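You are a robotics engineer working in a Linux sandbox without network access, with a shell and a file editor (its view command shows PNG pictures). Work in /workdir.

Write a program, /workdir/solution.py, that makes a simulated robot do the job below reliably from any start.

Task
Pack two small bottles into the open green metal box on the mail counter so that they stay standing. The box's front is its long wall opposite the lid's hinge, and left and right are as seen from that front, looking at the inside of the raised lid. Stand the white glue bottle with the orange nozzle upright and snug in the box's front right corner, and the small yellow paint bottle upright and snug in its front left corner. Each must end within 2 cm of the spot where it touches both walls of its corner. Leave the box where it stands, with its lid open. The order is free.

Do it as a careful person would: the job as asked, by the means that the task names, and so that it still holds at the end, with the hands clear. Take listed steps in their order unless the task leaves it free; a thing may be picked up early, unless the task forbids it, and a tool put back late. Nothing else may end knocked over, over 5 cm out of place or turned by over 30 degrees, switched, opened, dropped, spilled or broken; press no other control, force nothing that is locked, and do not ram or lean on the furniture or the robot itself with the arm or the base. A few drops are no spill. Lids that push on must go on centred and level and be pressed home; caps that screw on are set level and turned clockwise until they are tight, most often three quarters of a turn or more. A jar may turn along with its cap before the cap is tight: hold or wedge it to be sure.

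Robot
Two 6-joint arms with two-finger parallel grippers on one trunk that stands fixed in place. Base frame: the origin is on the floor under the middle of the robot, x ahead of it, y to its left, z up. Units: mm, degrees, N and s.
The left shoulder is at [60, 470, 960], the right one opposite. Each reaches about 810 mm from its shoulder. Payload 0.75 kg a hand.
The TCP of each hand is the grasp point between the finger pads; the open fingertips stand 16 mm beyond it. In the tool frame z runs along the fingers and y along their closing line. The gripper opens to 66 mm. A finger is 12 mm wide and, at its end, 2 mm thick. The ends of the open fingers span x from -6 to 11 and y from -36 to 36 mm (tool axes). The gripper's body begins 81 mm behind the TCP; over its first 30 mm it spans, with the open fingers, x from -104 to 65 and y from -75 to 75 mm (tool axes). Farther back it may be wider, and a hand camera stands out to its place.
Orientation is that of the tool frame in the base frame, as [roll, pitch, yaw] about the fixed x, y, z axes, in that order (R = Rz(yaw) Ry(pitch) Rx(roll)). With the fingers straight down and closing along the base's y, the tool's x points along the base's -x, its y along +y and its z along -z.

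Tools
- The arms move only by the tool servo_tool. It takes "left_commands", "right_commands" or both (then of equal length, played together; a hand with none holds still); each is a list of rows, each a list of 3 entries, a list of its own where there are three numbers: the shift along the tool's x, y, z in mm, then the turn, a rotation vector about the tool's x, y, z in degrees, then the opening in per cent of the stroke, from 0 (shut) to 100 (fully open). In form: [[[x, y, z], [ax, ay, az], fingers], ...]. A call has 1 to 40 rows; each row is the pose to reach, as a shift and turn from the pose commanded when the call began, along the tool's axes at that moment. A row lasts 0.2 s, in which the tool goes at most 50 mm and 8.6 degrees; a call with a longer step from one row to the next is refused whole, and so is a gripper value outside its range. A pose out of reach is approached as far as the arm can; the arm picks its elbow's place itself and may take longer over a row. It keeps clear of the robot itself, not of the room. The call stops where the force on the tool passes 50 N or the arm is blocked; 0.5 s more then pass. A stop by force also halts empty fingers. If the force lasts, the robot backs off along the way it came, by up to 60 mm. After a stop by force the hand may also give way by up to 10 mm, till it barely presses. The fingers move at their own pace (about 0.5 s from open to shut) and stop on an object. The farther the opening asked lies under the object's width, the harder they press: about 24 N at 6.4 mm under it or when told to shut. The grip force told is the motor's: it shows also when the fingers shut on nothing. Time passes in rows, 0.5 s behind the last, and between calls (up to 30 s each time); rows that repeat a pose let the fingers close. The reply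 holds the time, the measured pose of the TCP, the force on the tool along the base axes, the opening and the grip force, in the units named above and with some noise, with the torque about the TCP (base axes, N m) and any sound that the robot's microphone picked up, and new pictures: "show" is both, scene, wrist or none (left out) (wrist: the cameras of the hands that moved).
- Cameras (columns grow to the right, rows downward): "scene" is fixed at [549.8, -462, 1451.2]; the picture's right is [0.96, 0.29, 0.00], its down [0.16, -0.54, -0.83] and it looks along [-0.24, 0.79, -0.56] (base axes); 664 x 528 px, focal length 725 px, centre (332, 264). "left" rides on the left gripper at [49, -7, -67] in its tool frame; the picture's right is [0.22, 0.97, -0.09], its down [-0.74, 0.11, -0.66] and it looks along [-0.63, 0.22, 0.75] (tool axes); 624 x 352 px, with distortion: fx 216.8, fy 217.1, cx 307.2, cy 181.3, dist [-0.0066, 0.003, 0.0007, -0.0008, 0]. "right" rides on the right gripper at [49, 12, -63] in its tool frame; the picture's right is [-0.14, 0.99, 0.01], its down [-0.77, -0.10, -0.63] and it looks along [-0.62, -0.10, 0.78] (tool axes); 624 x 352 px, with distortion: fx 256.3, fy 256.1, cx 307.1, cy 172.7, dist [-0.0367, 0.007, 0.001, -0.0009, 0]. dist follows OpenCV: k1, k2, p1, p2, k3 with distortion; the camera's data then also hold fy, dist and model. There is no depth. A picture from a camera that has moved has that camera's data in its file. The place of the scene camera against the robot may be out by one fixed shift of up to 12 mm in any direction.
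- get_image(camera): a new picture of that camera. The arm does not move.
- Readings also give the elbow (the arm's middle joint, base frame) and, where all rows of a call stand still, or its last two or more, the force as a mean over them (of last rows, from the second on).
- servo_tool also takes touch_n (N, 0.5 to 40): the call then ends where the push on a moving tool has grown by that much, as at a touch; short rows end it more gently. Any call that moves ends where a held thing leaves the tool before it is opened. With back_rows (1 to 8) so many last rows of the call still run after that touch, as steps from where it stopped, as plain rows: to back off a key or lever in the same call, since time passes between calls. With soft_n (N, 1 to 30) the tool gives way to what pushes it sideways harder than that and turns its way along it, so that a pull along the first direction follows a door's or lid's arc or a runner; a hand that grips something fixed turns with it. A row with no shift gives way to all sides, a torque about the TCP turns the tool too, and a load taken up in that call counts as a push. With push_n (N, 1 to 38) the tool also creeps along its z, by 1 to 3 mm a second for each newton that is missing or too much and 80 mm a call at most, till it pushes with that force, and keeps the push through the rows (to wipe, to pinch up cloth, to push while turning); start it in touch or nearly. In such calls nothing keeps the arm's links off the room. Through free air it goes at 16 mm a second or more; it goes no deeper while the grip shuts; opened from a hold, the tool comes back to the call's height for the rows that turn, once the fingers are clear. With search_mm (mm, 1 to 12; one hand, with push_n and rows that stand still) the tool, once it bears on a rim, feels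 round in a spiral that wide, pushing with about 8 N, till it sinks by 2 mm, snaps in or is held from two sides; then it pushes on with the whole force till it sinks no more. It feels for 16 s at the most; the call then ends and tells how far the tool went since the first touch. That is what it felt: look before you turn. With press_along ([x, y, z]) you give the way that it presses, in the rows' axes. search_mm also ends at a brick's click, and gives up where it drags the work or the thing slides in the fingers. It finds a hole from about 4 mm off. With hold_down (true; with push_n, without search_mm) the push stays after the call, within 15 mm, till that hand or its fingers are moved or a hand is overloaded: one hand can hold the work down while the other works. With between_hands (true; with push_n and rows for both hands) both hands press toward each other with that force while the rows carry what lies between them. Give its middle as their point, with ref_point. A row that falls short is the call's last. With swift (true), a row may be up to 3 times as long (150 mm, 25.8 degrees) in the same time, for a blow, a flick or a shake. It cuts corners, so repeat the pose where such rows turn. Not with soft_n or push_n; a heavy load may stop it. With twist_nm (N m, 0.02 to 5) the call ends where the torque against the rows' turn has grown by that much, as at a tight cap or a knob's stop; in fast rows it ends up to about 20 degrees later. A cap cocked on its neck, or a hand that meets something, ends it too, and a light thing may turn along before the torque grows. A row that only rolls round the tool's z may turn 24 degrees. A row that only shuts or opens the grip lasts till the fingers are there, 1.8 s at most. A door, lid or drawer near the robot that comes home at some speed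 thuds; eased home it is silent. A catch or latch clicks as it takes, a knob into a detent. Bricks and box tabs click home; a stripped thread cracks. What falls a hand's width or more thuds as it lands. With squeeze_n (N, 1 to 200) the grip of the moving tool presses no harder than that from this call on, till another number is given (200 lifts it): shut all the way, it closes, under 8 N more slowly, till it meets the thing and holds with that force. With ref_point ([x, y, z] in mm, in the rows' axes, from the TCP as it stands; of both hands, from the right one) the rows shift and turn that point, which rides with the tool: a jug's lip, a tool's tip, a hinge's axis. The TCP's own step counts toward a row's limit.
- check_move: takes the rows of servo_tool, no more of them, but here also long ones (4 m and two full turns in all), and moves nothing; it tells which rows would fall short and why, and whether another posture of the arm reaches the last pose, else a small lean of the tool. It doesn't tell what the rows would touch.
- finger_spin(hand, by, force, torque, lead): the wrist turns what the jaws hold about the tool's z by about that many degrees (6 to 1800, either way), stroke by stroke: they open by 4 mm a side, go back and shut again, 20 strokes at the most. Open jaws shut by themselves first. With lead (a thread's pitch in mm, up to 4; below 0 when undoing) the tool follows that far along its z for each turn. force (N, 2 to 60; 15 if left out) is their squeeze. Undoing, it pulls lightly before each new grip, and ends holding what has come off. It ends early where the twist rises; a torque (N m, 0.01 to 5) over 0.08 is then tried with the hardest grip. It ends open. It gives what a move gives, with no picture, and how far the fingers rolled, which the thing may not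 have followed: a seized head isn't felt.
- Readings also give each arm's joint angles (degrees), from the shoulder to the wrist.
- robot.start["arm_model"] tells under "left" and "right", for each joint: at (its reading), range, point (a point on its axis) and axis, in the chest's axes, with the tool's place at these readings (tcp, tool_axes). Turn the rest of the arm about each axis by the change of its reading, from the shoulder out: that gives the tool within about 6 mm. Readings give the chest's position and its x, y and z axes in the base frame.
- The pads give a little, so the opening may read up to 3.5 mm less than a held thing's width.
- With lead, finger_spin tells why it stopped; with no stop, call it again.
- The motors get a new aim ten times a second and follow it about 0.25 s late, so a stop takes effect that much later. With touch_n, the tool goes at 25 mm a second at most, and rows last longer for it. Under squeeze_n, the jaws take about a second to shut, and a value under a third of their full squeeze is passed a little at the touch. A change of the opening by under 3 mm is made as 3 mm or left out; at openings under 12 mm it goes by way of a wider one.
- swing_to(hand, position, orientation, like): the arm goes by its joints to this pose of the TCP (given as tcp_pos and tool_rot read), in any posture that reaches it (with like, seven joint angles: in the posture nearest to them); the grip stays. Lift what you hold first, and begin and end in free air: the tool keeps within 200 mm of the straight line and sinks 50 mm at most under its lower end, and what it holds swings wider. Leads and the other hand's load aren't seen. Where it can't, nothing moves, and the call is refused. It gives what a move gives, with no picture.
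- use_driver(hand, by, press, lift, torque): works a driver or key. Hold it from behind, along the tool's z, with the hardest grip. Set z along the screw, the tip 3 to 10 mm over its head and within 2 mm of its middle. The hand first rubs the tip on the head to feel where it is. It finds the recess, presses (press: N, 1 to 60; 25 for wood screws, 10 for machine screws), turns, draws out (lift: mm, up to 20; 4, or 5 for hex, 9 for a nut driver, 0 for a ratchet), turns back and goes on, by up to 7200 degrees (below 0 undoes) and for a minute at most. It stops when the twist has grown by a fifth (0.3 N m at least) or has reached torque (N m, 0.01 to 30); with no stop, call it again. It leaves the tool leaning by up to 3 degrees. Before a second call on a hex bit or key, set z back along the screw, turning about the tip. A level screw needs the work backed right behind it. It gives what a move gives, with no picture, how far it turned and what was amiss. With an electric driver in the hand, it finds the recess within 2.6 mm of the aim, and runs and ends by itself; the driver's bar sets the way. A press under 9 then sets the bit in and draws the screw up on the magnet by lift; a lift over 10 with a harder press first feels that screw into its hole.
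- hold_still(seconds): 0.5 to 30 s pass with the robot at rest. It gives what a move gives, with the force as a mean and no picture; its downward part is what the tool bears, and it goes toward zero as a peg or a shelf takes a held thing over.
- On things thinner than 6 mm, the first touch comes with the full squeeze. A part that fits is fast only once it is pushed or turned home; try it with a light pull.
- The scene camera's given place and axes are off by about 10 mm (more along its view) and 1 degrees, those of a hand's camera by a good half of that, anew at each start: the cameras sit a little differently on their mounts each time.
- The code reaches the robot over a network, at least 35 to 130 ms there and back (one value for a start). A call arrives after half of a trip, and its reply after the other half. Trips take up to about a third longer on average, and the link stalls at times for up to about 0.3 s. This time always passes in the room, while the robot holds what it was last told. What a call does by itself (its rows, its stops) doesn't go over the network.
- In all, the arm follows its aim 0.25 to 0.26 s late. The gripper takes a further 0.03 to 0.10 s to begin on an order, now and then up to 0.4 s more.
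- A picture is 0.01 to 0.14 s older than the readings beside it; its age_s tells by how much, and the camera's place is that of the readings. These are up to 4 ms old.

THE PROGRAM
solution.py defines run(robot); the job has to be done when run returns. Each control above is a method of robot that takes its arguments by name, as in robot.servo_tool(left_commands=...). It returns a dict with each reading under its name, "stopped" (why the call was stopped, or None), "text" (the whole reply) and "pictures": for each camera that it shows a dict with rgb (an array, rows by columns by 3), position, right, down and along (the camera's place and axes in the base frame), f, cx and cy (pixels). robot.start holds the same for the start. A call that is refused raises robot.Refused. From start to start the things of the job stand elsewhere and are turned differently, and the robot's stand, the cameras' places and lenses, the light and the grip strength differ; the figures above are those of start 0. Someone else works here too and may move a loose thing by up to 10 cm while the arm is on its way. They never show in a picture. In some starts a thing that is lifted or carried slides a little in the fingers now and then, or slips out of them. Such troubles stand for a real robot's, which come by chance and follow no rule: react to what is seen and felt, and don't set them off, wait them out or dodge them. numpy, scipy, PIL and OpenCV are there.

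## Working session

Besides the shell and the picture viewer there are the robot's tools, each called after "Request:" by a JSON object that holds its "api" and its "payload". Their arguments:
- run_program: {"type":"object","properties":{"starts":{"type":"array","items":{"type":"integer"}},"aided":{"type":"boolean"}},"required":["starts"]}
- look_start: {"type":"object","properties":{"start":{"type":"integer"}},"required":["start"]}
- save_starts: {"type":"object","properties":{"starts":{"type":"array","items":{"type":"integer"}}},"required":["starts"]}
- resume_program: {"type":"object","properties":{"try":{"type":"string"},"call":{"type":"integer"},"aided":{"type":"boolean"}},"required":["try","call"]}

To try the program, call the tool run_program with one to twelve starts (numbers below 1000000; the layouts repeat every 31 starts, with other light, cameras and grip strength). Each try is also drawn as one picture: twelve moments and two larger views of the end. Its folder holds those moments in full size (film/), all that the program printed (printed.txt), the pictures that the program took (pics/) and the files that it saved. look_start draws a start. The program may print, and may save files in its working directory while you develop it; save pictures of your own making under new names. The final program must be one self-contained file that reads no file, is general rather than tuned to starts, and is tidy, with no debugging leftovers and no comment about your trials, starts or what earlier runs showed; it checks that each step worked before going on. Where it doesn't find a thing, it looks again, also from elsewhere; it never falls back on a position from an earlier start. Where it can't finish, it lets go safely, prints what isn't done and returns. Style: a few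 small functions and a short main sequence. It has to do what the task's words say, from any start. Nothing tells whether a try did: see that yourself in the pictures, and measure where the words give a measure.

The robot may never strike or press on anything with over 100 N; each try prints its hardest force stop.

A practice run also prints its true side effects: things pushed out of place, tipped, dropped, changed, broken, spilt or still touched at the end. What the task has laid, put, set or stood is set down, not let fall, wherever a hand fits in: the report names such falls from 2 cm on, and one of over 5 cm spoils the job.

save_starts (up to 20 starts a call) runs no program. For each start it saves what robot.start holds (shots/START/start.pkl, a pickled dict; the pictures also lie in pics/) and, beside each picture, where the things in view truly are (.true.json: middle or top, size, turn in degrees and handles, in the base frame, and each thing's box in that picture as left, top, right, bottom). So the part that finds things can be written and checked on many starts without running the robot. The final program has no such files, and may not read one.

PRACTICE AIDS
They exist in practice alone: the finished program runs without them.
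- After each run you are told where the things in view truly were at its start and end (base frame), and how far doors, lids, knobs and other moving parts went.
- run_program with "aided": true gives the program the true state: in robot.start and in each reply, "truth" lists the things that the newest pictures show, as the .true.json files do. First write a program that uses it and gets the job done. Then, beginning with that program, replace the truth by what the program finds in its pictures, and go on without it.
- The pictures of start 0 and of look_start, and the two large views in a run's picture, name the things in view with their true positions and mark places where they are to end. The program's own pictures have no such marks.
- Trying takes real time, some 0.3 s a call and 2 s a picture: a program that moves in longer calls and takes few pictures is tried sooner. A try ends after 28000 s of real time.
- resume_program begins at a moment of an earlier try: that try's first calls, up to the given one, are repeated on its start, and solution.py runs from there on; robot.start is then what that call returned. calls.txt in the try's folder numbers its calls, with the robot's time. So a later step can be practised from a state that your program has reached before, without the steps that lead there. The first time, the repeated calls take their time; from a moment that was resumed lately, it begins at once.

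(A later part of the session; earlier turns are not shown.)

```bash
cd /workdir && cat parts/e_main.py dev/spy.py; ls dev runs
```

```text
# ---------------------------------------------------------------- looking

COUNTER_HEIGHT = 860.0  # where the search begins; the cameras measure the true height


class Job:
    """The robot, the arm that is at work, and what is known of the things."""

    def __init__(self, robot):
        self.robot = robot
        self.arms = {hand: Arm(robot, hand) for hand in SHOULDER}
        self.arm = None
        self.bottles = the_bottles()
        self.box = None
        self.scene_pose = None

    def others(self, bottle):
        return [other for other in self.bottles if other is not bottle and other.pose is not None]

    def view(self, camera):
        return View(self.robot.get_image(camera=camera)["pictures"][camera])


def scene_view(job):
    """A new view from the fixed camera, which also shows whether the box has been moved."""
    view = job.view("scene")
    view.pose = job.scene_pose
    in_place, _ = refine([view], BOX_MODEL, job.box, np.zeros(6), [3])
    guesses = [job.box, *box_guesses(view, place(job.box)[2])[:4]]
    moved = find_box(view, guesses, [20, 20, 0, 0, 0, 6], enough=1.2 * in_place + 50)
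    if moved is not None:
        job.box = moved
    return view


def hand_view(job, load=None):
    """A new view from the working hand; what it shows of the box tells where the hand truly is."""
    arm, view = job.arm, job.view(job.arm.hand)
    tool, joints = arm.pose(), arm.joints() + arm.offset
    view.pose = tool @ arm.mount
    view.cover(fingers_model(arm.read("finger_gap"), 70), tool)
    if load:
        view.cover(bottle_model(load), load.pose)

    def box_for(change):
        return tool @ inv(tool_for(arm.hand, joints + change)) @ job.box

    merit, change = fit([view], BOX_MODEL, box_for, [0.4, 0.5, 0.8, 0.8, 0.8, 0.8], (10, 7, 5, 3, 3))
    if merit > 45:
        arm.offset += change
    view.pose, view.clear[:] = arm.pose() @ arm.mount, 1
    return view


def inspect_box(job, targets):
    """Look at the box from above, finding the camera's seat on the way; returns the box as the hand sees it."""
    arm = job.arm
    for target in targets:
        go_high(arm, viewpoint(arm.hand, target))
        view, gap = job.view(arm.hand), arm.read("finger_gap")
        tool = find_tool(view, arm.pose(), gap)
        if tool is None:
            continue
        mount = inv(tool) @ view.pose
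        view.cover(fingers_model(gap, 70), tool)
        view.pose = arm.pose() @ mount
        box = find_box(view, box_guesses(view, target[2]), [20, 20, 20, 4, 4, 6], enough=110)
        if box is not None:
            arm.mount = mount
            return box
    raise Mishap(f"the {arm.hand} hand's camera does not find the box")


def align_arm(job, seen):
    """Work out the joints' errors from where the hand saw the box."""
    arm = job.arm
    arm.offset = joints_for(arm.hand, job.box @ inv(seen) @ arm.pose()) - arm.joints()


def round_about(point):
    return [point + step * Y for step in (0, -120, 120, -300, 300)]


def survey(job):
    """Measure the box: its turn by the fixed camera, its place by the left hand's camera."""
    for arm in job.arms.values():
        park(arm)
    for _ in range(3):
        scene = job.view("scene")
        from_afar = find_box(scene, box_guesses(scene, COUNTER_HEIGHT), [20, 20, 20, 1, 1, 6])
        if from_afar is not None:
            break
    else:
        raise Mishap("the fixed camera does not find the box")
    job.arm = job.arms["left"]
    seen = inspect_box(job, round_about(place(from_afar)))
    tool = job.arm.pose()
    job.box = shift(place(tool)) @ turn(rotation_vector(from_afar) * Z) @ shift(-place(inv(seen) @ tool))
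    job.scene_pose = job.box @ inv(from_afar) @ scene.pose
    align_arm(job, seen)


def settled(bottle, pose):
    """The pose of a free bottle, with a slight seeming lean taken out."""
    if lean(pose) > UPRIGHT:
        return pose
    return shift(place(pose @ shift(bottle.mark * Z)) - bottle.mark * Z)


def look_round(job):
    """Look for both bottles with the fixed camera and the working hand's; returns the views and those found."""
    views, found = [scene_view(job), hand_view(job)], []
    for bottle in job.bottles:
        poses = poses_on_counter(views, job.box, bottle)
        pose = find_bottle(views, job.box, bottle, poses, [10, 10, 1.5, 2, 2, 10], enough=0.45)
        if pose is not None:
            bottle.pose = settled(bottle, pose)
            found.append(bottle)
    return views, found


def locate(job, bottle, doubtful):
    """Find the bottle, if need be from above and from several places; returns the views that show it."""
    views, found = look_round(job)
    if bottle in found and lean(bottle.pose) < UPRIGHT and not doubtful:
        return views
    targets = round_about(place(job.box))[:4]
    if bottle.pose is not None:
        targets.insert(0, np.r_[place(bottle.pose @ shift(60 * Z))[:2], place(job.box)[2]])
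    for target in targets:
        use(job, "left" if target[1] > 0 else "right")
        go_high(job.arm, viewpoint(job.arm.hand, target))
        views, found = look_round(job)
        if bottle in found:
            return views
    raise Mishap(f"the {bottle.name} is nowhere to be seen")


def look_closely(job, bottle):
    """Measure the bottle before the fingers."""
    steps = np.arange(-20, 21, 4)
    poses = shift(grid(steps, steps, steps[3:-3])) @ bottle.pose
    pose = find_bottle([hand_view(job)], job.box, bottle, poses, [8, 8, 5, 3, 3, 6], enough=0.35)
    if pose is None:
        raise Mishap(f"the {bottle.name} is not where it was")
    bottle.pose = settled(bottle, pose)


def check_hold(job, bottle, hold):
    """Measure how the bottle sits in the fingers, in which it may have slid or swung."""
    arm = job.arm
    if not arm.holds():
        raise Mishap(f"the {bottle.name} has left the fingers")
    bottle.pose = arm.pose() @ inv(hold)
    view = hand_view(job, load=bottle)
    slides = shift(PAD + grid(np.arange(-15, 22, 3), [0], np.arange(-15, 22, 3)))
    swings = turn(Y, np.arange(-90, 91, 10.0)) @ shift(-PAD)
    poses = arm.pose() @ (slides[:, None] @ swings).reshape(-1, 4, 4) @ inv(hold)
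    pose = find_bottle([view], job.box, bottle, poses, [5, 5, 5, 4, 4, 4], enough=0.35)
    return hold if pose is None else inv(pose) @ arm.pose()


# ---------------------------------------------------------------- handling

def go_high(arm, goal):
    """Go to a pose above the things: first straight up, then across."""
    arm.step(raised(arm.hand, arm.pose(), place(goal)[2]), pace=30)
    arm.opening = STROKE
    arm.step(goal, pace=35)


def park(arm):
    point = SHOULDER[arm.hand] * [1, 1.15, 1] + [200, 0, 180]
    if norm(place(arm.pose()) - point) > 30:
        go_high(arm, shift(point) @ pointing(heading_to(arm.hand, point), 5))


def use(job, hand):
    """Put that arm to work, with the other out of its way."""
    if job.arm.hand != hand:
        park(job.arm)
        job.arm = job.arms[hand]
    if job.arm.mount is None:
        align_arm(job, inspect_box(job, round_about(place(job.box))))


def cross_to(job, goal, spheres, pace, load=None):
    """Rise and go across till the tool is above the goal."""
    for corner in route(job, goal, spheres, load):
        job.arm.move(corner, pace, within=6)


def pick_up(job, bottle, hold):
    """Guide the fingers round the bottle by sight, pinch and lift it; returns the hold that they got."""
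    arm = job.arm
    arm.opening = opening_for(bottle, hold)
    before = best_grasp(job, bottle, bottle.pose, hold, stay=0) @ shift(-STAND_OFF * Z)
    cross_to(job, before, hand_spheres(arm.opening), pace=30)
    arm.move(before, pace=20, within=8)
    for back in (30, 0, 0):
        look_closely(job, bottle)
        goal = best_grasp(job, bottle, bottle.pose, hold) @ shift(-back * Z)
        if norm(place(goal) - place(arm.pose())) > 2:
            arm.move(goal, within=4 if back else 1.5)
    arm.set_fingers(0)
    if abs(arm.read("finger_gap") - width_at(bottle, hold)) > 4.5:
        raise Mishap(f"the fingers do not sit well on the {bottle.name}")
    in_tool = inv(arm.pose()) @ bottle.pose
    hold = inv(shift(-place(in_tool @ hold) * Y) @ in_tool)
    arm.move(raised(arm.hand, arm.pose(), place(arm.pose())[2] + 20 + lean(bottle.pose)), within=8)
    return check_hold(job, bottle, hold)


def carry(job, bottle, hold, spot):
    """Bring the held bottle to just above the spot, coming down well clear of the box's walls."""
    room = np.array([HALF_DEPTH, HALF_WIDTH, np.inf]) - WALL - bottle.radius() - 18
    inside = (abs(place(spot)) < room + 20).all()
    entry = shift(inside * (np.clip(place(spot), -room, room) - place(spot))) @ spot

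    def over(where, height, stay=1.0):
        return shift(height * Z + place(job.box @ where) - place(job.box @ spot)) \
            @ best_grasp(job, bottle, job.box @ spot, hold, stay)

    for stay in (0, 1):
        cross_to(job, over(entry, 20, stay), loaded_spheres(bottle, hold), pace=18, load=bottle)
        scene_view(job)
        hold = check_hold(job, bottle, hold)
    job.arm.move(over(entry, 14), within=5)
    hold = check_hold(job, bottle, hold)
    job.arm.move(over(spot, 7), pace=6)


def let_go(arm):
    """Lower what the hand holds till it is borne, open the fingers and back away."""
    for _ in range(20):
        if not arm.holds() or arm.step(shift(-12 * Z) @ arm.pose(), pace=4)[2] > 4:
            break
    arm.set_fingers(max(arm.read("finger_gap"), 20) + 24)
    arm.step(arm.pose() @ shift(-STAND_OFF * Z), pace=14)


def transfer(job, bottle, views):
    """Take the bottle to its corner, or to a spot from which the other hand or another hold can."""
    hand, hold, spot = plan_transfer(job, bottle, views)
    use(job, hand)
    try:
        carry(job, bottle, pick_up(job, bottle, hold), spot)
    finally:
        if job.arm.opening == 0:
            let_go(job.arm)


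# ---------------------------------------------------------------- the job

def corner_miss(job, bottle):
    """How far the bottle stands from where it touches both walls; infinite if it doesn't stand."""
    if bottle.pose is None or lean(bottle.pose) > UPRIGHT:
        return np.inf
    return norm((place(bottle.pose) - place(job.box @ corner_spot(bottle, 0)))[:2])


def pack(job, bottle):
    """Move the bottle till the cameras show it snug in its corner."""
    doubtful = False
    for _ in range(8):
        try:
            views = locate(job, bottle, doubtful)
            if corner_miss(job, bottle) < 14:
                return True
            transfer(job, bottle, views)
            doubtful = False
        except Mishap as mishap:
            print(f"{bottle.name}: {mishap}")
            doubtful = True
    return False


def run(robot):
    job = Job(robot)
    survey(job)
    for bottle in job.bottles:
        if not pack(job, bottle):
            print(f"Not done: the {bottle.name} does not stand in its corner.")
    park(job.arm)


# ---- dev logging
import pickle, traceback, time
_L=[]; _T={}; _out=[]; _S=[]; _state={}
def _p(*a): _out.append(f"{_state.get('clock',0):6.1f} c{_state.get('n',0)} "+' '.join(str(x) for x in a))
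def _r(v,d=0): return '['+' '.join(f'{x:.{d}f}' for x in np.ravel(v))+']'
class _Spy:
    def __init__(s,r): s.r=r; s.start=r.start; s.Refused=r.Refused; s.note(r.start)
    def note(s,x):
        _state['seen']=[t['name'] for t in x.get('truth',[])]
        for t in x.get('truth',[]): _T[t['name']]=t
        if 'clock' in x: _state['clock']=x['clock']
    def __getattr__(s,n):
        def f(**k):
            _state['n']=_state.get('n',0)+1
            x=getattr(s.r,n)(**k); s.note(x)
            if x.get('stopped'): _p('STOP',x['stopped'])
            for l in x['text'].split('\n'):
                if 'sound' in l.lower() or 'heard' in l.lower(): _p('SOUND',l[:120])
            return x
        return f
_TN={'paint bottle':'acrylic paint bottle','glue bottle':'glue bottle'}
def _wrap(name,after):
    f=globals()[name]
    def g(*a,**k):
        try: r=f(*a,**k)
        except Mishap as m:
            if not getattr(m,'told',0): _p('MISHAP in',name,m); m.told=1
            raise
        after(r,*a,**k); return r
    globals()[name]=g
_bo=best_of
def best_of(results,enough):
    r=list(results); _S.append(max([x[0] for x in r],default=0)); return _bo(r,enough)
def _pic(v):
    if not hasattr(v,'kept'): v.kept={**v.lens,'rgb':cv2.imencode('.png',v.lens['rgb'])[1]}
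    return v.kept
def _fb(r,views,box,b,poses,spread,enough):
    _L.append(dict(n=_state['n'],views=[(_pic(v),v.pose) for v in views],box=box,name=b.name,pose=r,before=b.pose,spread=spread,score=_S[-1],truth=dict(_T),tool=_state['job'].arm.pose(),gap=_state['job'].arm.read('finger_gap')))
    if r is None: return _p('   see',b.name[:5],'NONE',f'{_S[-1]:.2f}',len(views))
    e=''
    if _TN[b.name] in _T and 'cash box inside' in _T:
        t=_T['cash box inside']; B=shift(np.array(t['top'])-FLOOR*Z)@turn(Z,t['yaw']+90)
        e='err'+_r(place(B@inv(box)@r@shift(b.height/2*Z))-_T[_TN[b.name]]['centre'])+f"tilt{_T[_TN[b.name]]['tilt']}"
    _p('   see',b.name[:5],_r(place(inv(box)@r)),f'L{lean(r):.0f} {_S[-1]:.2f}',len(views),e)
_wrap('find_bottle',_fb)
def _hs(h): return f'pad{_r(place(h@shift(PAD)))} tilt{180-lean(h):.0f}'
_wrap('plan_transfer',lambda r,job,b,*a:_p('PLAN',b.name,r[0],_hs(r[1]),'to',_r(place(r[2])),f'L{lean(r[2]):.0f}'))
_wrap('check_hold',lambda r,job,*a:_p('  hold',_hs(r),'gap',job.arm.read('finger_gap'),'off',_r(job.arm.offset,1)))
_wrap('align_arm',lambda r,job,*a:_p('align',job.arm.hand,_r(job.arm.offset,1),'box',_r(place(job.box)),_r(rotation_vector(job.box)[2:],1),f'n{_S[-1]:.0f} fingers{_S[-2]:.0f}'))
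_wrap('corner_miss',lambda r,job,b:_p('miss',b.name,f'{r:.1f}'))
for _n in ('pick_up','carry','locate','look_closely','survey','best_grasp','route'): _wrap(_n,lambda *a,**k:0)
_sv=scene_view
def scene_view(job):
    b=job.box; v=_sv(job)
    if job.box is not b: _p('BOX MOVED',_r(place(inv(b)@job.box)))
    return v
_st=Arm.step
def _step(s,goal,pace):
    m=_st(s,goal,pace)
    if pace<5 or norm(m)>8: _p('    step',pace,_r(m),'F',_r(s.read('contact_force')))
    return m
Arm.step=_step
_sf=Arm.set_fingers
def _set(s,o): _sf(s,o); _p('  fingers',round(o),'gap',s.read('finger_gap'),'at',_r(place(inv(_state['job'].box)@s.pose()@shift(PAD))),'q',_r(s.joints()))
Arm.set_fingers=_set
_ji=Job.__init__
def _init(s,r): _ji(s,r); _state['job']=s
Job.__init__=_init
_run=run
def run(robot):
    try: _run(_Spy(robot))
    except Exception: _p(traceback.format_exc()); print('EXC',traceback.format_exc()[-300:])
    _p('end cpu',round(time.process_time()))
    open('out.txt','w').write('\n'.join(_out)+'\n'); pickle.dump(_L,open('log.pkl','wb'))
dev:
aided_main.py
boxfit.py
close.pkl
col.py
exp1.py
exp2.py
geo.py
lib.py
mont.py
prof.py
show.py
spy.py
summ.py
t_log.py
t_plan.py
t_scene.py
v.png
w.png
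z.py
z2.py

runs:
003_start0
004_start25
004_start7
005_start1
005_start10
005_start13
005_start17
005_start21
005_start25
005_start34
005_start4
006_start0
006_start1
006_start4
006_start9
```

```bash
cd /workdir && cat dev/lib.py dev/t_plan.py dev/t_log.py dev/show.py dev/t_scene.py; cat runs/006_start4/out.txt
```

```text
import sys,json,glob,time,pickle,os
for f in sorted(glob.glob('/workdir/parts/*.py')): exec(compile(open(f).read(),f,'exec'))
np.set_printoptions(suppress=True,precision=1,linewidth=170)
TN={'paint bottle':'acrylic paint bottle','glue bottle':'glue bottle'}
def shot(s):
    T={}
    for f in glob.glob(f'/workdir/shots/{s}/pics/*.true.json'):
        for t in json.load(open(f))['things']: T[t['name']]=t
    return pickle.load(open(f'/workdir/shots/{s}/start.pkl','rb')),T
SHOTS=sorted(int(x) for x in os.listdir('/workdir/shots'))
def tbox(T):
    t=T['cash box inside']; return shift(np.array(t['top'])-FLOOR*Z)@turn(Z,t['yaw']+90)
def draw(im,view,model,pose,k=1,reach=3,hidden=None):
    for c,col in model:
        p,n=view.outline(apply(inv(view.pose)@pose,c))
        for u in view.pixels(p):
            if abs(u).max()<3000: cv2.circle(im,(int((u[0]+.5)*k),int((u[1]+.5)*k)),0,(255,0,255),-1)
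    if reach:
        for u in match_edges(view,model,pose,reach,hidden)[1]: cv2.circle(im,(int((u[0]+.5)*k),int((u[1]+.5)*k)),0,(0,255,255),-1)
    return im
def bgr(view,k=1): return cv2.resize(np.ascontiguousarray(view.lens['rgb'][:,:,::-1]),None,fx=k,fy=k)
def tile(ims,n,path='/workdir/dev/v.png'):
    ims=list(ims)
    while len(ims)%n: ims.append(np.zeros_like(ims[0]))
    cv2.imwrite(path,np.vstack([np.hstack(ims[i:i+n]) for i in range(0,len(ims),n)]))
def six(T): return np.r_[place(T),rotation_vector(T)]
def mounts(L):
    M={}
    for h in SHOULDER:
        S=[e for e in L if e['tag']=='survey' and e['hand']==h]
        if S:
            v=View(S[1]['pics'][h]); M[h]=inv(find_tool(v,S[1]['tool'],S[1]['gap']))@v.pose
    return M
def named(n): return [x for x in the_bottles() if x.name==n][0]
def load(d): return pickle.load(open(f'/workdir/runs/{d}/log.pkl','rb'))
def views_of(e):
    out=[]
    for pic,pose in e['views']:
        v=View({**pic,'rgb':cv2.imdecode(pic['rgb'],1)}); v.pose=pose; out.append(v)
    return out
def crop(v,b,p,box=None,size=330,span=200):
    c=place(p@shift(b.height*.6*Z)); k=np.clip(size/(v.lens['f']/norm(c-place(v.pose))*span),1,5)
    im=draw(bgr(v,k),v,bottle_model(b),p,k,0)
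    if box is not None: draw(im,v,BOX_MODEL,box,k,0)
    im=cv2.getRectSubPix(im,(size,size),tuple(np.clip(k*v.pixels(apply(inv(v.pose),c[None]))[0],0,3000)))
    return np.ascontiguousarray(im[::-1,::-1] if 'dist' in v.lens else im)
from lib import *
class R: start={}
class V:
    def shows(s,c,p): return np.ones(p.shape[:-1])
for s in SHOTS:
    d,T=shot(s)
    if not T or (s>30 and s!=46): continue
    job=Job(R); job.box=tbox(T); print(s,place(job.box).round(),end=' ')
    if any(TN[b.name] not in T for b in job.bottles): print(); continue
    for b in job.bottles: b.pose=shift(np.array(T[TN[b.name]]['centre'])-b.height/2*Z)
    for b in job.bottles:
        for k in range(3):
            t0=time.time()
            try: h,hold,spot=plan_transfer(job,b,[V()])
            except Mishap: print('FAIL',end=' '); break
            c=[grasp_costs(job,h,b,p,hold) for p in (b.pose,job.box@spot)]; q=[joints_for(h,(p@SPINS@hold)[k.argmin()]) for p,k in zip((b.pose,job.box@spot),c)]
            print(f'| {b.name[0]}{h[0]} h{place(hold@shift(PAD))[2]:.0f} t{180-lean(hold):.0f} c{c[0].min():.1f},{c[1].min():.1f} tw{q[0][3]:.0f},{q[1][3]:.0f}',end=' '); b.pose=job.box@spot
            if corner_miss(job,b)<10: break
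            print(place(spot)[:2].astype(int),end='')
    print()
print(time.time()-t0)
from lib import *
import lib
S=[]
ob=best_of
def spy(results,enough):
    r=list(results); S.append(max([x[0] for x in r],default=0)); return ob(r,enough)
lib.best_of=spy
E={};ims=[]
for d in sys.argv[1:]:
    for e in load(d.split('/')[-1]):
        b=named(e['name']); b.pose=e['before']; V=views_of(e); box=e['box']; kind={10:'round',8:'near',5:'hold'}[e['spread'][0]]; t0=time.time()
        poses={'round':lambda:poses_on_counter(V,box,b),'near':lambda:poses_near(b),'hold':lambda:poses_in_fingers(b,e['tool']@shift(PAD))}[kind]()
        p=find_bottle(V,box,b,poses,e['spread'],0)
        t=e['truth'].get(TN[b.name])
        if t is None: continue
        if p is None: print(d,e['n'],b.name,kind,'NONE'); continue
        er=place(tbox(e['truth'])@inv(box)@p@shift(b.height/2*Z))-t['centre']; E.setdefault(kind,[]).append((norm(er),abs(lean(p)-t['tilt']),S[-1],time.time()-t0))
        if norm(er)>(8 if kind=='round' else 20) or abs(lean(p)-t['tilt'])>6 or S[-1]<.55:
            print(d,e['n'],b.name,kind,er.round(),f'L{lean(p):.0f}/{t["tilt"]} {S[-1]:.2f}')
            for v in V:
                im=crop(v,b,p,box); cv2.putText(im,f"{d[-8:]} {e['n']} {S[-1]:.2f} {likeness(v,box,b,p[None])[0]:.2f}",(2,15),0,.5,(255,255,0),2); ims.append(im)
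np.set_printoptions(precision=2)
for k,v in E.items(): print(k,len(v),'err/lean/score/time',np.percentile(v,[0,50,90,100],axis=0).T.tolist().__repr__()[:0],*np.percentile(v,[0,50,90,100],axis=0).T)
if ims: tile(ims[:15],min(5,len(ims)))
from lib import *
# show.py run name call call ...
L=load(sys.argv[1]); ims=[]
for e in L:
    if e['name'].startswith(sys.argv[2]) and str(e['n']) in sys.argv[3:]:
        p=e['pose'] if e['pose'] is not None else e['before']
        for v in views_of(e):
            im=crop(v,named(e['name']),p,e['box']); cv2.putText(im,f"{e['n']} {e['score']:.2f} {likeness(v,e['box'],named(e['name']),p[None])[0]:.2f}",(2,15),0,.5,(255,255,0),2); ims.append(im)
tile(ims,min(len(ims),5))
from lib import *
import lib
S=[]
ob=best_of
def spy(results,enough):
    r=list(results); S.append(max([x[0] for x in r],default=0)); return ob(r,enough)
lib.best_of=spy
E=[]
for s in SHOTS:
    d,T=shot(s); v=View(d['pictures']['scene']); t0=time.time(); box=find_box(v,box_guesses(v,860),[20,20,20,1,1,6]); print(s,f'n{S[-1]:.0f}',end=' ')
    if T: print('r',*rotation_vector(inv(tbox(T))@box).round().astype(int),end=' '); v.pose=tbox(T)@inv(box)@v.pose; box=tbox(T)
    for b in the_bottles():
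        p=find_bottle([v],box,b,poses_on_counter([v],box,b),[10,10,1,1,1,10],.2)
        if p is None: print('NONE',end=' '); continue
        e=place(p@shift(b.height/2*Z))-T[TN[b.name]]['centre'] if T else 0*Z; E.append(norm(e))
        print(b.name[0],*e.round().astype(int),f'L{lean(p):.0f} {S[-1]:.1f}',end=' ')
    print('|',end=' ')
print(time.time()-t0,np.percentile(E,[50,75,90,100]))
  25.4 c7     step 35 [4 -1 -10] F [-18 12 -16]
  25.4 c8 align left [0.8 -0.4 0.6 -1.9 -0.6 -0.3] box [587 85 863] [0.8] n213 fingers82
  25.4 c10    see paint NONE 0.11 2
  25.4 c10    see glue  NONE 0.00 2
  28.5 c11     step 30 [5 -4 -10] F [-19 12 -17]
  30.1 c12     step 35 [1 -2 -8] F [18 -13 14]
  30.1 c14    see paint NONE 0.00 2
  30.1 c14    see glue  NONE 0.00 2
  44.2 c18     step 35 [5 1 -9] F [-13 -13 -13]
  44.2 c19 align right [-2.0 -0.1 0.2 2.1 0.4 -8.1] box [587 85 863] [0.8] n257 fingers79
  46.4 c20     step 30 [3 3 -9] F [-12 -15 -15]
  48.0 c21     step 35 [0 6 -11] F [10 9 4]
  48.0 c23    see paint [1 -338 1] L0 1.85 2 err[2 -2 1]tilt0
  48.0 c23    see glue  [28 -236 2] L0 3.05 2 err[2 -3 2]tilt0
  48.0 c23 miss paint bottle 442.3
  48.0 c23 PLAN paint bottle right pad[0 0 90] tilt50 to [-35 -70 2] L0
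  59.6 c27    see paint [-4 -349 4] L1 0.41 1 err[-5 -14 4]tilt0
  61.9 c29    see paint [-0 -349 2] L2 0.59 1 err[-1 -13 2]tilt0
  66.0 c33    see paint [-2 -350 2] L2 0.54 1 err[-2 -14 1]tilt0
  71.8 c38   fingers 0 gap 21.3 at [-1 -349 91] q [23 -61 88 -0 13 5]
  73.2 c40    see paint [10 -346 21] L6 0.64 1 err[5 -12 1]tilt1
  73.2 c40   hold pad[-1 -0 89] tilt44 gap 21.1 off [-2.0 -0.0 0.1 1.9 0.2 -8.0]
  73.2 c40 MISHAP in best_grasp there is no room or reach for the hand at the paint bottle
  75.3 c41     step 4 [-1 -0 3] F [1 1 6]
  77.1 c42     step 4 [-0 0 3] F [4 -0 9]
  78.9 c43     step 4 [2 1 12] F [1 -2 16]
  81.2 c45   fingers 45 gap 45.1 at [-0 -348 90] q [23 -61 90 -0 10 6]
  84.0 c48    see paint [5 -343 -1] L0 1.50 2 err[5 -10 -2]tilt0
  84.0 c48    see glue  [31 -242 -0] L1 1.65 2 err[6 -9 -1]tilt0
  95.2 c52    see paint [2 -338 1] L1 1.73 2 err[2 -4 0]tilt0
  95.2 c52    see glue  [27 -235 1] L0 2.98 2 err[2 -2 1]tilt0
  95.2 c52 miss paint bottle 442.1
  95.2 c52 PLAN paint bottle right pad[0 0 90] tilt50 to [-35 -70 2] L0
 107.5 c56    see paint [2 -348 4] L2 0.52 1 err[1 -14 4]tilt0
 109.8 c58    see paint [0 -349 4] L1 0.60 1 err[-1 -15 3]tilt0
 113.6 c62    see paint [0 -349 3] L2 0.62 1 err[-0 -15 2]tilt0
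 117.3 c65   fingers 0 gap 22.6 at [-1 -348 92] q [23 -61 89 3 13 3]
 118.7 c67    see paint [3 -348 24] L6 0.58 1 err[1 -14 4]tilt0
 118.7 c67   hold pad[2 0 87] tilt45 gap 22.6 off [-2.1 0.1 0.0 1.6 -0.1 -7.9]
 118.7 c67 MISHAP in best_grasp there is no room or reach for the hand at the paint bottle
 120.9 c68     step 4 [-0 -0 4] F [2 1 6]
 123.2 c70   fingers 47 gap 46.6 at [-4 -348 103] q [23 -63 88 1 14 5]
 126.0 c73    see paint [26 -358 19] L90 0.56 2 err[-13 19 1]tilt89
 126.0 c73    see glue  [35 -246 1] L2 1.94 2 err[8 -12 0]tilt0
 137.6 c77    see paint [-14 -297 18] L90 1.63 2 err[1 -2 1]tilt89
 137.6 c77    see glue  [27 -236 2] L0 2.99 2 err[2 -2 1]tilt0
 137.6 c77 miss paint bottle inf
 137.6 c77 PLAN paint bottle right pad[0 0 90] tilt65 to [-35 -35 2] L0
 152.4 c80     step 20 [2 -2 -10] F [-15 -2 1]
 153.4 c81     step 20 [1 1 -15] F [20 1 1]
 154.6 c82     step 20 [-1 0 -8] F [17 2 -4]
 154.6 c83    see paint [-16 -306 18] L89 0.36 1 err[-2 -12 1]tilt89
 156.6 c85    see paint [-16 -307 17] L87 0.37 1 err[-2 -13 2]tilt89
 159.4 c88    see paint [-15 -307 16] L86 0.37 1 err[-1 -13 1]tilt89
 162.0 c90   fingers 0 gap 22.2 at [32 -383 21] q [9 -32 44 30 71 58]
 165.9 c92    see paint NONE 0.32 1
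 165.9 c92   hold pad[0 2 89] tilt64 gap 22.2 off [-2.0 0.2 0.1 1.6 -0.1 -7.9]
 175.7 c96    see paint [-20 -20 94] L11 0.59 1 err[-23 312 -44]tilt88
 175.7 c96   hold pad[-3 0 89] tilt53 gap 22.2 off [-2.0 0.2 0.1 1.6 -0.1 -7.9]
 180.8 c100    see paint [-42 -17 90] L3 0.59 1 err[-39 318 -47]tilt88
 180.8 c100   hold pad[-5 -0 90] tilt51 gap 22.2 off [-1.0 -0.1 0.2 2.8 0.0 -7.8]
 180.8 c100 MISHAP in best_grasp there is no room or reach for the hand at the paint bottle
 183.6 c101     step 4 [1 -0 -8] F [18 23 4]
 185.4 c102     step 4 [0 0 -4] F [20 26 3]
 187.2 c103     step 4 [-1 1 -0] F [20 26 2]
 189.0 c104     step 4 [1 -1 -1] F [11 13 4]
 190.8 c105     step 4 [0 -1 5] F [1 2 6]
 193.1 c107   fingers 46 gap 46.2 at [-48 -22 114] q [51 -33 36 -16 35 26]
 195.9 c110    see paint [-62 -42 1] L0 0.83 2 err[-57 295 -136]tilt88
 195.9 c110    see glue  [29 -238 1] L1 1.24 2 err[4 -5 0]tilt0
 201.0 c111     step 30 [-4 -3 8] F [-15 -19 -10]
 214.7 c116    see paint [-62 -40 1] L0 1.38 2 err[3 -3 -2]tilt0
 214.7 c116    see glue  [29 -239 1] L0 1.61 2 err[4 -6 0]tilt0
 214.7 c116 miss paint bottle 140.0
 214.7 c116 PLAN paint bottle left pad[0 0 90] tilt40 to [-61 96 2] L0
 222.0 c118     step 30 [5 -4 -8] F [-11 9 -6]
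 223.0 c119     step 30 [4 -4 -12] F [20 -18 13]
 227.0 c122    see paint [-65 -35 6] L1 0.81 1 err[-0 2 2]tilt0
 229.5 c124    see paint [-65 -34 6] L1 0.76 1 err[-1 3 3]tilt0
 233.4 c128    see paint [-65 -34 5] L1 0.75 1 err[-0 3 2]tilt0
 239.2 c133   fingers 0 gap 22.6 at [-65 -36 98] q [-43 -48 61 -2 37 6]
 240.6 c135    see paint [-66 -35 27] L1 0.84 1 err[-2 3 3]tilt1
 240.6 c135   hold pad[2 -1 92] tilt40 gap 22.6 off [0.9 -0.2 0.2 -1.9 -0.6 -0.5]
 246.0 c139    see paint [-46 81 94] L3 0.84 1 err[18 121 7]tilt1
 246.0 c139   hold pad[3 -2 91] tilt38 gap 22.6 off [1.0 0.1 0.2 -1.9 -0.7 -0.7]
 249.0 c143    see paint [-48 82 99] L2 0.84 1 err[20 121 11]tilt1
 249.0 c143   hold pad[2 -1 93] tilt40 gap 22.6 off [1.0 0.1 0.1 -1.9 -0.7 -0.7]
 252.9 c145    see paint [-48 82 15] L0 0.85 1 err[19 122 -73]tilt1
 252.9 c145   hold pad[2 -2 92] tilt40 gap 22.6 off [0.8 0.4 0.1 -2.0 -0.9 -0.8]
 257.1 c147     step 4 [3 -1 7] F [4 -2 9]
 259.4 c149   fingers 47 gap 46.6 at [-56 92 95] q [-33 -62 83 3 29 -4]
 262.2 c152    see paint [-55 92 1] L0 1.03 2 err[11 131 -86]tilt1
 262.2 c152    see glue  [29 -238 1] L0 1.37 2 err[2 -5 0]tilt0
 262.2 c152 miss paint bottle 12.9
 262.2 c154    see paint [-55 92 1] L0 1.03 2 err[11 131 -86]tilt1
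 262.2 c154    see glue  [29 -238 1] L0 1.36 2 err[2 -5 0]tilt0
 262.2 c154 miss glue bottle 168.9
 262.2 c154 PLAN glue bottle right pad[0 0 108] tilt50 to [-52 -88 2] L0
 282.0 c158     step 30 [2 -0 -13] F [-14 -9 -6]
 286.4 c162    see glue  [21 -237 3] L0 1.20 1 err[-5 -4 2]tilt0
 288.9 c164    see glue  [22 -237 4] L0 1.26 1 err[-5 -4 3]tilt0
 292.0 c167    see glue  [21 -238 4] L0 1.10 1 err[-5 -5 3]tilt0
 294.9 c169   fingers 0 gap 22.7 at [21 -237 111] q [31 -51 67 -2 23 8]
 296.3 c171    see glue  [21 -237 17] L1 1.07 1 err[-5 -4 3]tilt1
 296.3 c171   hold pad[1 0 107] tilt50 gap 22.7 off [-1.1 -0.2 0.2 2.7 0.5 -7.9]
 302.9 c173     step 18 [0 -3 10] F [-20 -21 -10]
 303.9 c176    see glue  [-40 -71 88] L0 1.07 1 err[-66 161 -5]tilt0
 303.9 c176   hold pad[1 0 107] tilt51 gap 22.7 off [-1.1 0.1 0.1 2.7 0.1 -7.9]
 307.0 c178     step 18 [1 2 -9] F [24 24 6]
 307.9 c181    see glue  [-36 -73 93] L1 1.05 1 err[-64 158 0]tilt0
 307.9 c181   hold pad[1 0 107] tilt51 gap 22.7 off [-1.1 0.2 -0.0 2.6 -0.0 -8.0]
 311.9 c182     step 12.0 [1 -1 9] F [2 2 5]
 313.1 c184    see glue  [-40 -72 17] L0 1.16 1 err[-67 160 -76]tilt0
 313.1 c184   hold pad[1 0 107] tilt51 gap 22.7 off [-1.0 0.3 -0.1 2.7 0.1 -8.1]
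 319.7 c188     step 4 [1 1 10] F [10 12 10]
 322.1 c190   fingers 47 gap 46.7 at [-50 -88 113] q [44 -45 58 7 25 -3]
 324.8 c193    see paint [-58 91 2] L0 1.21 2 err[-1 -0 -1]tilt0
 324.8 c193    see glue  [-52 -87 5] L1 2.42 2 err[-80 145 -87]tilt0
 324.8 c193 miss glue bottle 6.1
 333.3 c194     step 30 [-1 -3 9] F [-12 -13 -9]
 339.7 c195 end cpu 50
```

```bash
cd /workdir && cat runs/006_start0/out.txt; ls runs/006_start0; cat runs/006_start0/printed.txt
```

```text
  21.7 c8 align left [-1.8 0.7 -0.7 3.0 1.1 0.1] box [517 299 854] [7.7] n270 fingers81
  21.7 c10    see paint [-51 -314 1] L1 1.00 2 err[0 -3 1]tilt0
  21.7 c10    see glue  [28 -232 1] L1 1.80 2 err[1 1 1]tilt0
  21.7 c10 miss paint bottle 415.2
  21.7 c10 PLAN paint bottle left pad[0 0 90] tilt40 to [-61 96 2] L0
  31.7 c13     step 30 [3 -6 -20] F [24 -25 16]
  36.7 c16    see paint [-64 -323 -4] L1 0.51 1 err[-12 -12 -3]tilt0
  39.4 c18    see paint [-68 -317 1] L1 0.70 1 err[-17 -6 1]tilt0
  41.1 c20    see paint [-68 -317 0] L1 0.72 1 err[-16 -6 1]tilt0
  43.9 c22   fingers 0 gap 22.1 at [-68 -316 91] q [-48 -42 52 2 39 -8]
  45.3 c24    see paint [-66 -321 17] L1 0.76 1 err[-15 -6 -0]tilt0
  45.3 c24   hold pad[-1 0 92] tilt39 gap 22.1 off [-1.8 0.7 -0.7 3.0 1.0 0.1]
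  56.0 c28    see paint [-47 86 91] L1 0.93 1 err[1 2 2]tilt1
  56.0 c28   hold pad[0 -0 91] tilt39 gap 21.8 off [-1.3 1.0 -0.8 3.8 0.7 -0.2]
  59.0 c32    see paint [-45 85 90] L0 0.94 1 err[1 1 2]tilt1
  59.0 c32   hold pad[0 -0 91] tilt38 gap 21.8 off [-1.3 1.1 -0.8 3.9 0.7 -0.2]
  62.7 c34    see paint [-50 82 14] L1 0.95 1 err[-0 0 1]tilt2
  62.7 c34   hold pad[0 -0 91] tilt38 gap 21.8 off [-1.3 1.1 -0.7 4.1 0.6 -0.2]
  66.8 c36     step 4 [2 1 5] F [1 2 13]
  69.2 c38   fingers 46 gap 45.8 at [-58 97 94] q [-10 -89 120 -10 19 9]
  72.0 c41    see paint [-58 99 3] L1 1.64 2 err[1 3 1]tilt0
  72.0 c41    see glue  [27 -233 2] L1 2.18 2 err[1 -1 2]tilt0
  72.0 c41 miss paint bottle 7.8
  72.0 c43    see paint [-58 99 3] L1 1.64 2 err[1 4 1]tilt0
  72.0 c43    see glue  [27 -233 2] L1 2.15 2 err[1 -1 2]tilt0
  72.0 c43 miss glue bottle 165.3
  72.0 c43 PLAN glue bottle left pad[0 0 108] tilt45 to [-52 -88 2] L0
  84.6 c47    see glue  [21 -235 1] L1 1.10 1 err[-6 -2 1]tilt0
  87.0 c49    see glue  [20 -235 -1] L1 1.17 1 err[-7 -2 -1]tilt0
  91.1 c53    see glue  [19 -235 -1] L1 1.20 1 err[-7 -2 -0]tilt0
  93.8 c55   fingers 0 gap 23.0 at [18 -235 106] q [-37 -47 61 -3 31 -1]
  95.2 c56     step 12.0 [1 -1 -8] F [-0 -2 -9]
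  96.4 c58    see glue  [16 -232 4] L1 1.13 1 err[-7 -3 -0]tilt0
  96.4 c58   hold pad[2 -2 120] tilt44 gap 22.2 off [-1.4 1.1 -0.8 4.1 0.8 -0.1]
 104.0 c63    see glue  [-39 -72 92] L0 1.17 1 err[-2 -0 1]tilt0
 104.0 c63   hold pad[2 -2 120] tilt44 gap 22.2 off [-1.4 1.1 -0.8 4.1 0.8 -0.1]
 107.0 c67    see glue  [-41 -75 95] L1 1.18 1 err[-4 -2 4]tilt0
 107.0 c67   hold pad[2 -2 120] tilt44 gap 22.2 off [-1.6 0.9 -1.0 3.9 0.9 -0.1]
 111.0 c69    see glue  [-35 -67 17] L0 1.24 1 err[-2 2 3]tilt1
 111.0 c69   hold pad[2 -2 120] tilt44 gap 22.2 off [-0.9 0.8 -1.0 4.3 1.2 -0.3]
 115.8 c71     step 4 [1 -2 9] F [2 -1 13]
 118.2 c73   fingers 46 gap 46.2 at [-49 -92 126] q [-33 -75 100 4 20 -12]
 121.0 c76    see paint [-57 101 1] L1 0.71 2 err[-0 6 -2]tilt0
 121.0 c76    see glue  [-49 -92 4] L1 2.52 2 err[1 -1 1]tilt0
 121.0 c76 miss glue bottle 6.5
 132.7 c78 end cpu 19
calls.txt
film
film.png
log.pkl
out.txt
pics
printed.txt
solution.py
```

View /workdir/runs/006_start0/film.png

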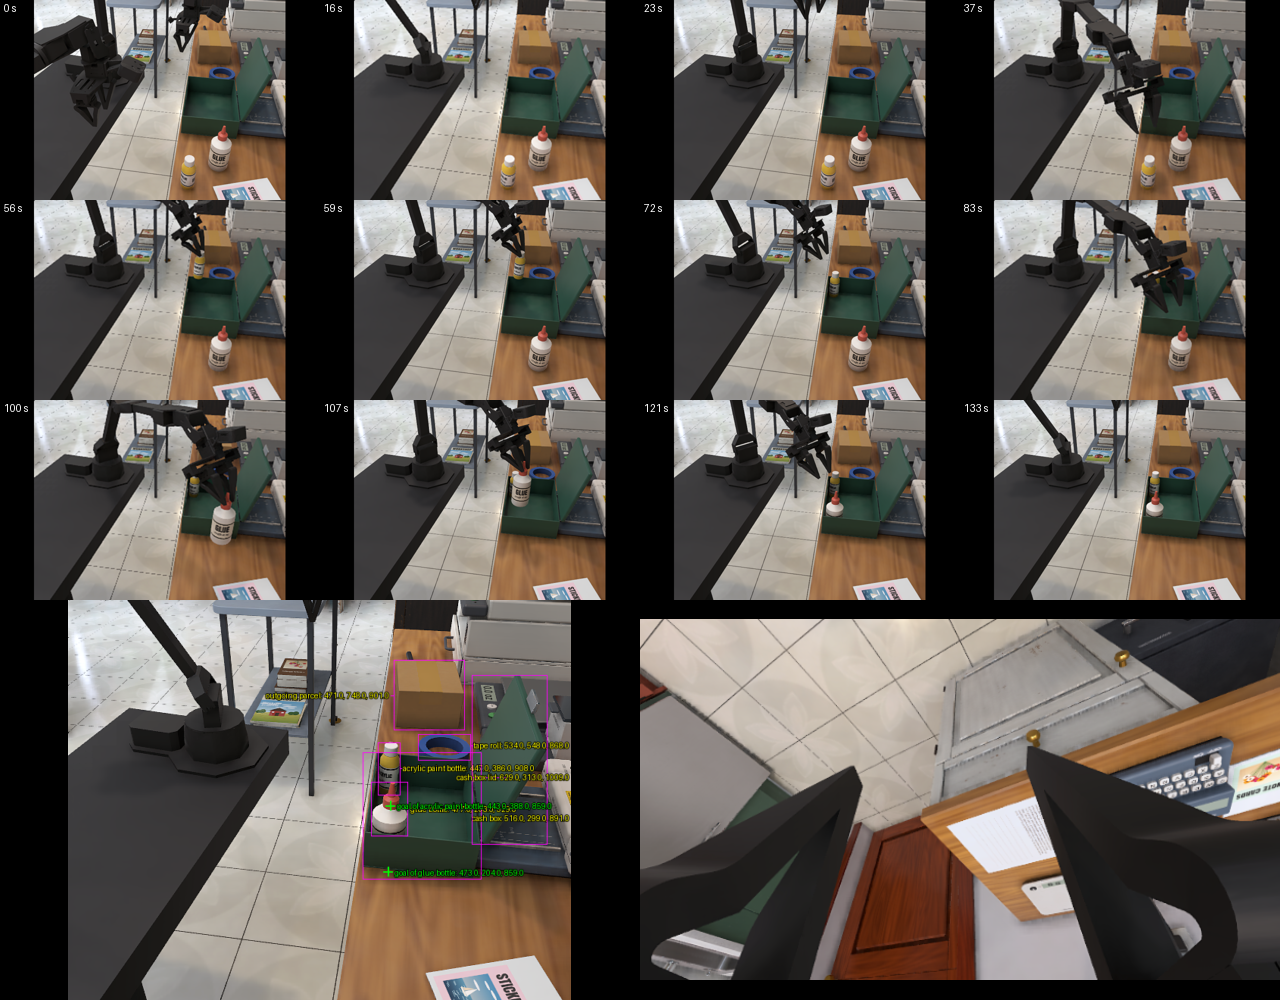

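```bash
cd /workdir && time python3 dev/t_plan.py
```

```text
0 [516. 300. 856.] | pl h90 t40 c0.4,0.1 tw3,-10 | gl h108 t45 c0.0,0.1 tw1,6 
1 [547. 221. 864.] | pl h90 t65 c1.1,3.0 tw-9,-54 | gl h108 t45 c1.0,0.0 tw4,-2 
2 [540. 233. 850.] | pl h90 t60 c0.9,2.6 tw-12,-49 | gl h108 t50 c1.0,0.6 tw-4,-2 
3 [602. 134. 862.] | pr h90 t45 c0.0,0.0 tw-5,6 [ -35 -175]| pl h90 t50 c0.8,0.7 tw3,18 | gr h108 t55 c0.3,0.8 tw8,-5 
4 [586.  86. 866.] | pr h90 t50 c0.4,0.5 tw-1,1 [-35 -70]| pl h90 t45 c0.4,0.0 tw-4,5 | gr h108 t50 c0.0,0.1 tw-1,1 
5 [539. 235. 852.] | pl h90 t60 c1.2,2.6 tw-12,-48 | gl h108 t50 c0.6,0.6 tw5,13 
6 [565. 244. 868.] | pl h90 t55 c1.0,2.4 tw7,-48 | gl h108 t45 c0.7,0.0 tw2,3 
7 [608. 151. 864.] | pr h90 t45 c0.0,0.6 tw-1,4 [ -35 -175]| pl h90 t55 c0.5,2.6 tw-5,-56 | gr h108 t60 c0.3,1.0 tw13,-10 
8 [552. 235. 860.] | pl h90 t60 c0.9,2.7 tw4,-50 | gl h108 t50 c0.7,0.3 tw2,-8 
9 [573.  47. 850.] | pr h90 t65 c3.4,1.5 tw-67,-20 | gr h108 t45 c0.1,0.0 tw1,0 
10 [561. 231. 856.] | pr h90 t50 c0.0,0.2 tw2,8 [ -35 -210]| pl h90 t40 c0.5,0.0 tw3,1 | gl h108 t65 c1.1,3.4 tw15,66 
12 [534.  95. 852.] | pr h90 t45 c0.1,0.1 tw-2,6 [-35 -70]| pl h90 t40 c0.0,0.0 tw-2,-9 | gr h108 t40 c0.0,0.2 tw-4,4 
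13 [569. 177. 864.] | pr h90 t40 c0.0,0.0 tw-6,5 [ -35 -280]| pl h90 t60 c0.9,2.9 tw11,-55 | gl h108 t55 c1.0,0.8 tw-2,-4 
14 [515. 250. 860.] | pl h90 t60 c2.9,2.6 tw32,-48 | gl h108 t45 c0.2,0.0 tw-3,-5 
16 [603. 139. 850.] | pr h90 t45 c0.0,0.0 tw-2,-3 [ -35 -175]| pl h90 t50 c0.7,1.0 tw6,-17 | gr h108 t55 c0.3,0.8 tw9,0 
17 [576. 285. 864.] | pl h90 t50 c1.1,1.6 tw-1,-45 | gl h108 t55 c0.5,1.6 tw3,45 
18 [549. 231. 858.] | pl h90 t55 c0.6,2.4 tw7,-45 | gl h108 t50 c0.6,0.4 tw5,10 
19 [533. 186. 866.] | pl h90 t70 c2.3,3.2 tw44,-58 | gl h108 t50 c0.9,0.2 tw-3,-6 
20 [556. 179. 862.] | pr h90 t45 c0.0,0.1 tw3,-3 [ -35 -175]| pl h90 t40 c0.4,0.0 tw-1,1 | gr h108 t55 c0.2,1.1 tw-8,-1 
21 [621. 128. 852.] | pr h90 t65 c3.4,1.5 tw-67,38 [-35 -70]| pl h90 t45 c0.0,0.1 tw2,9 | gr h108 t55 c0.1,1.0 tw9,-1 
22 [581. 243. 860.] | pl h90 t60 c0.8,2.8 tw4,-53 | gl h108 t60 c0.6,3.0 tw9,63 
23 [584. 225. 854.] | pr h90 t50 c0.1,0.5 tw6,-7 [ -35 -210]| pl h90 t45 c0.4,0.4 tw1,-5 | gl h108 t65 c1.0,3.5 tw9,-67 
24 [548. 207. 852.] | pl h90 t65 c1.5,3.0 tw25,-55 | gl h108 t45 c0.8,0.0 tw-3,8 
25 [625. 105. 858.] | pr h90 t60 c2.1,1.0 tw-59,5 [-35 -70]| pl h90 t50 c0.5,0.5 tw2,-6 | gr h108 t55 c1.0,0.8 tw1,5 
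27 [596. 214. 856.] | pl h90 t65 c1.8,3.2 tw41,-60 | gl h108 t50 c0.8,0.2 tw7,9 
28 [622.  93. 854.] | pr h90 t55 c1.6,0.8 tw40,7 [-35 -70]| pl h90 t45 c0.7,0.0 tw-5,-1 | gr h108 t50 c0.1,0.8 tw-4,5 
29 [594. 189. 858.] | pr h90 t50 c0.2,0.3 tw-14,-6 [ -35 -175]| pl h90 t45 c0.2,0.2 tw4,10 | gr h108 t65 c2.6,1.3 tw74,-4 
30 [581. 137. 858.] | pr h90 t40 c0.0,0.1 tw-6,5 [ -35 -175]| pl h90 t45 c0.9,0.2 tw5,-8 | gr h108 t50 c0.0,1.0 tw2,-4 
46 [557. 122. 852.] | pr h90 t50 c1.1,0.5 tw0,-0 [-35 -70]| pl h90 t40 c0.0,0.0 tw0,8 | gr h108 t50 c0.0,0.1 tw-10,-0 
0.26578831672668457
real	0m14.962s
user	0m12.800s
sys	0m2.312s
```

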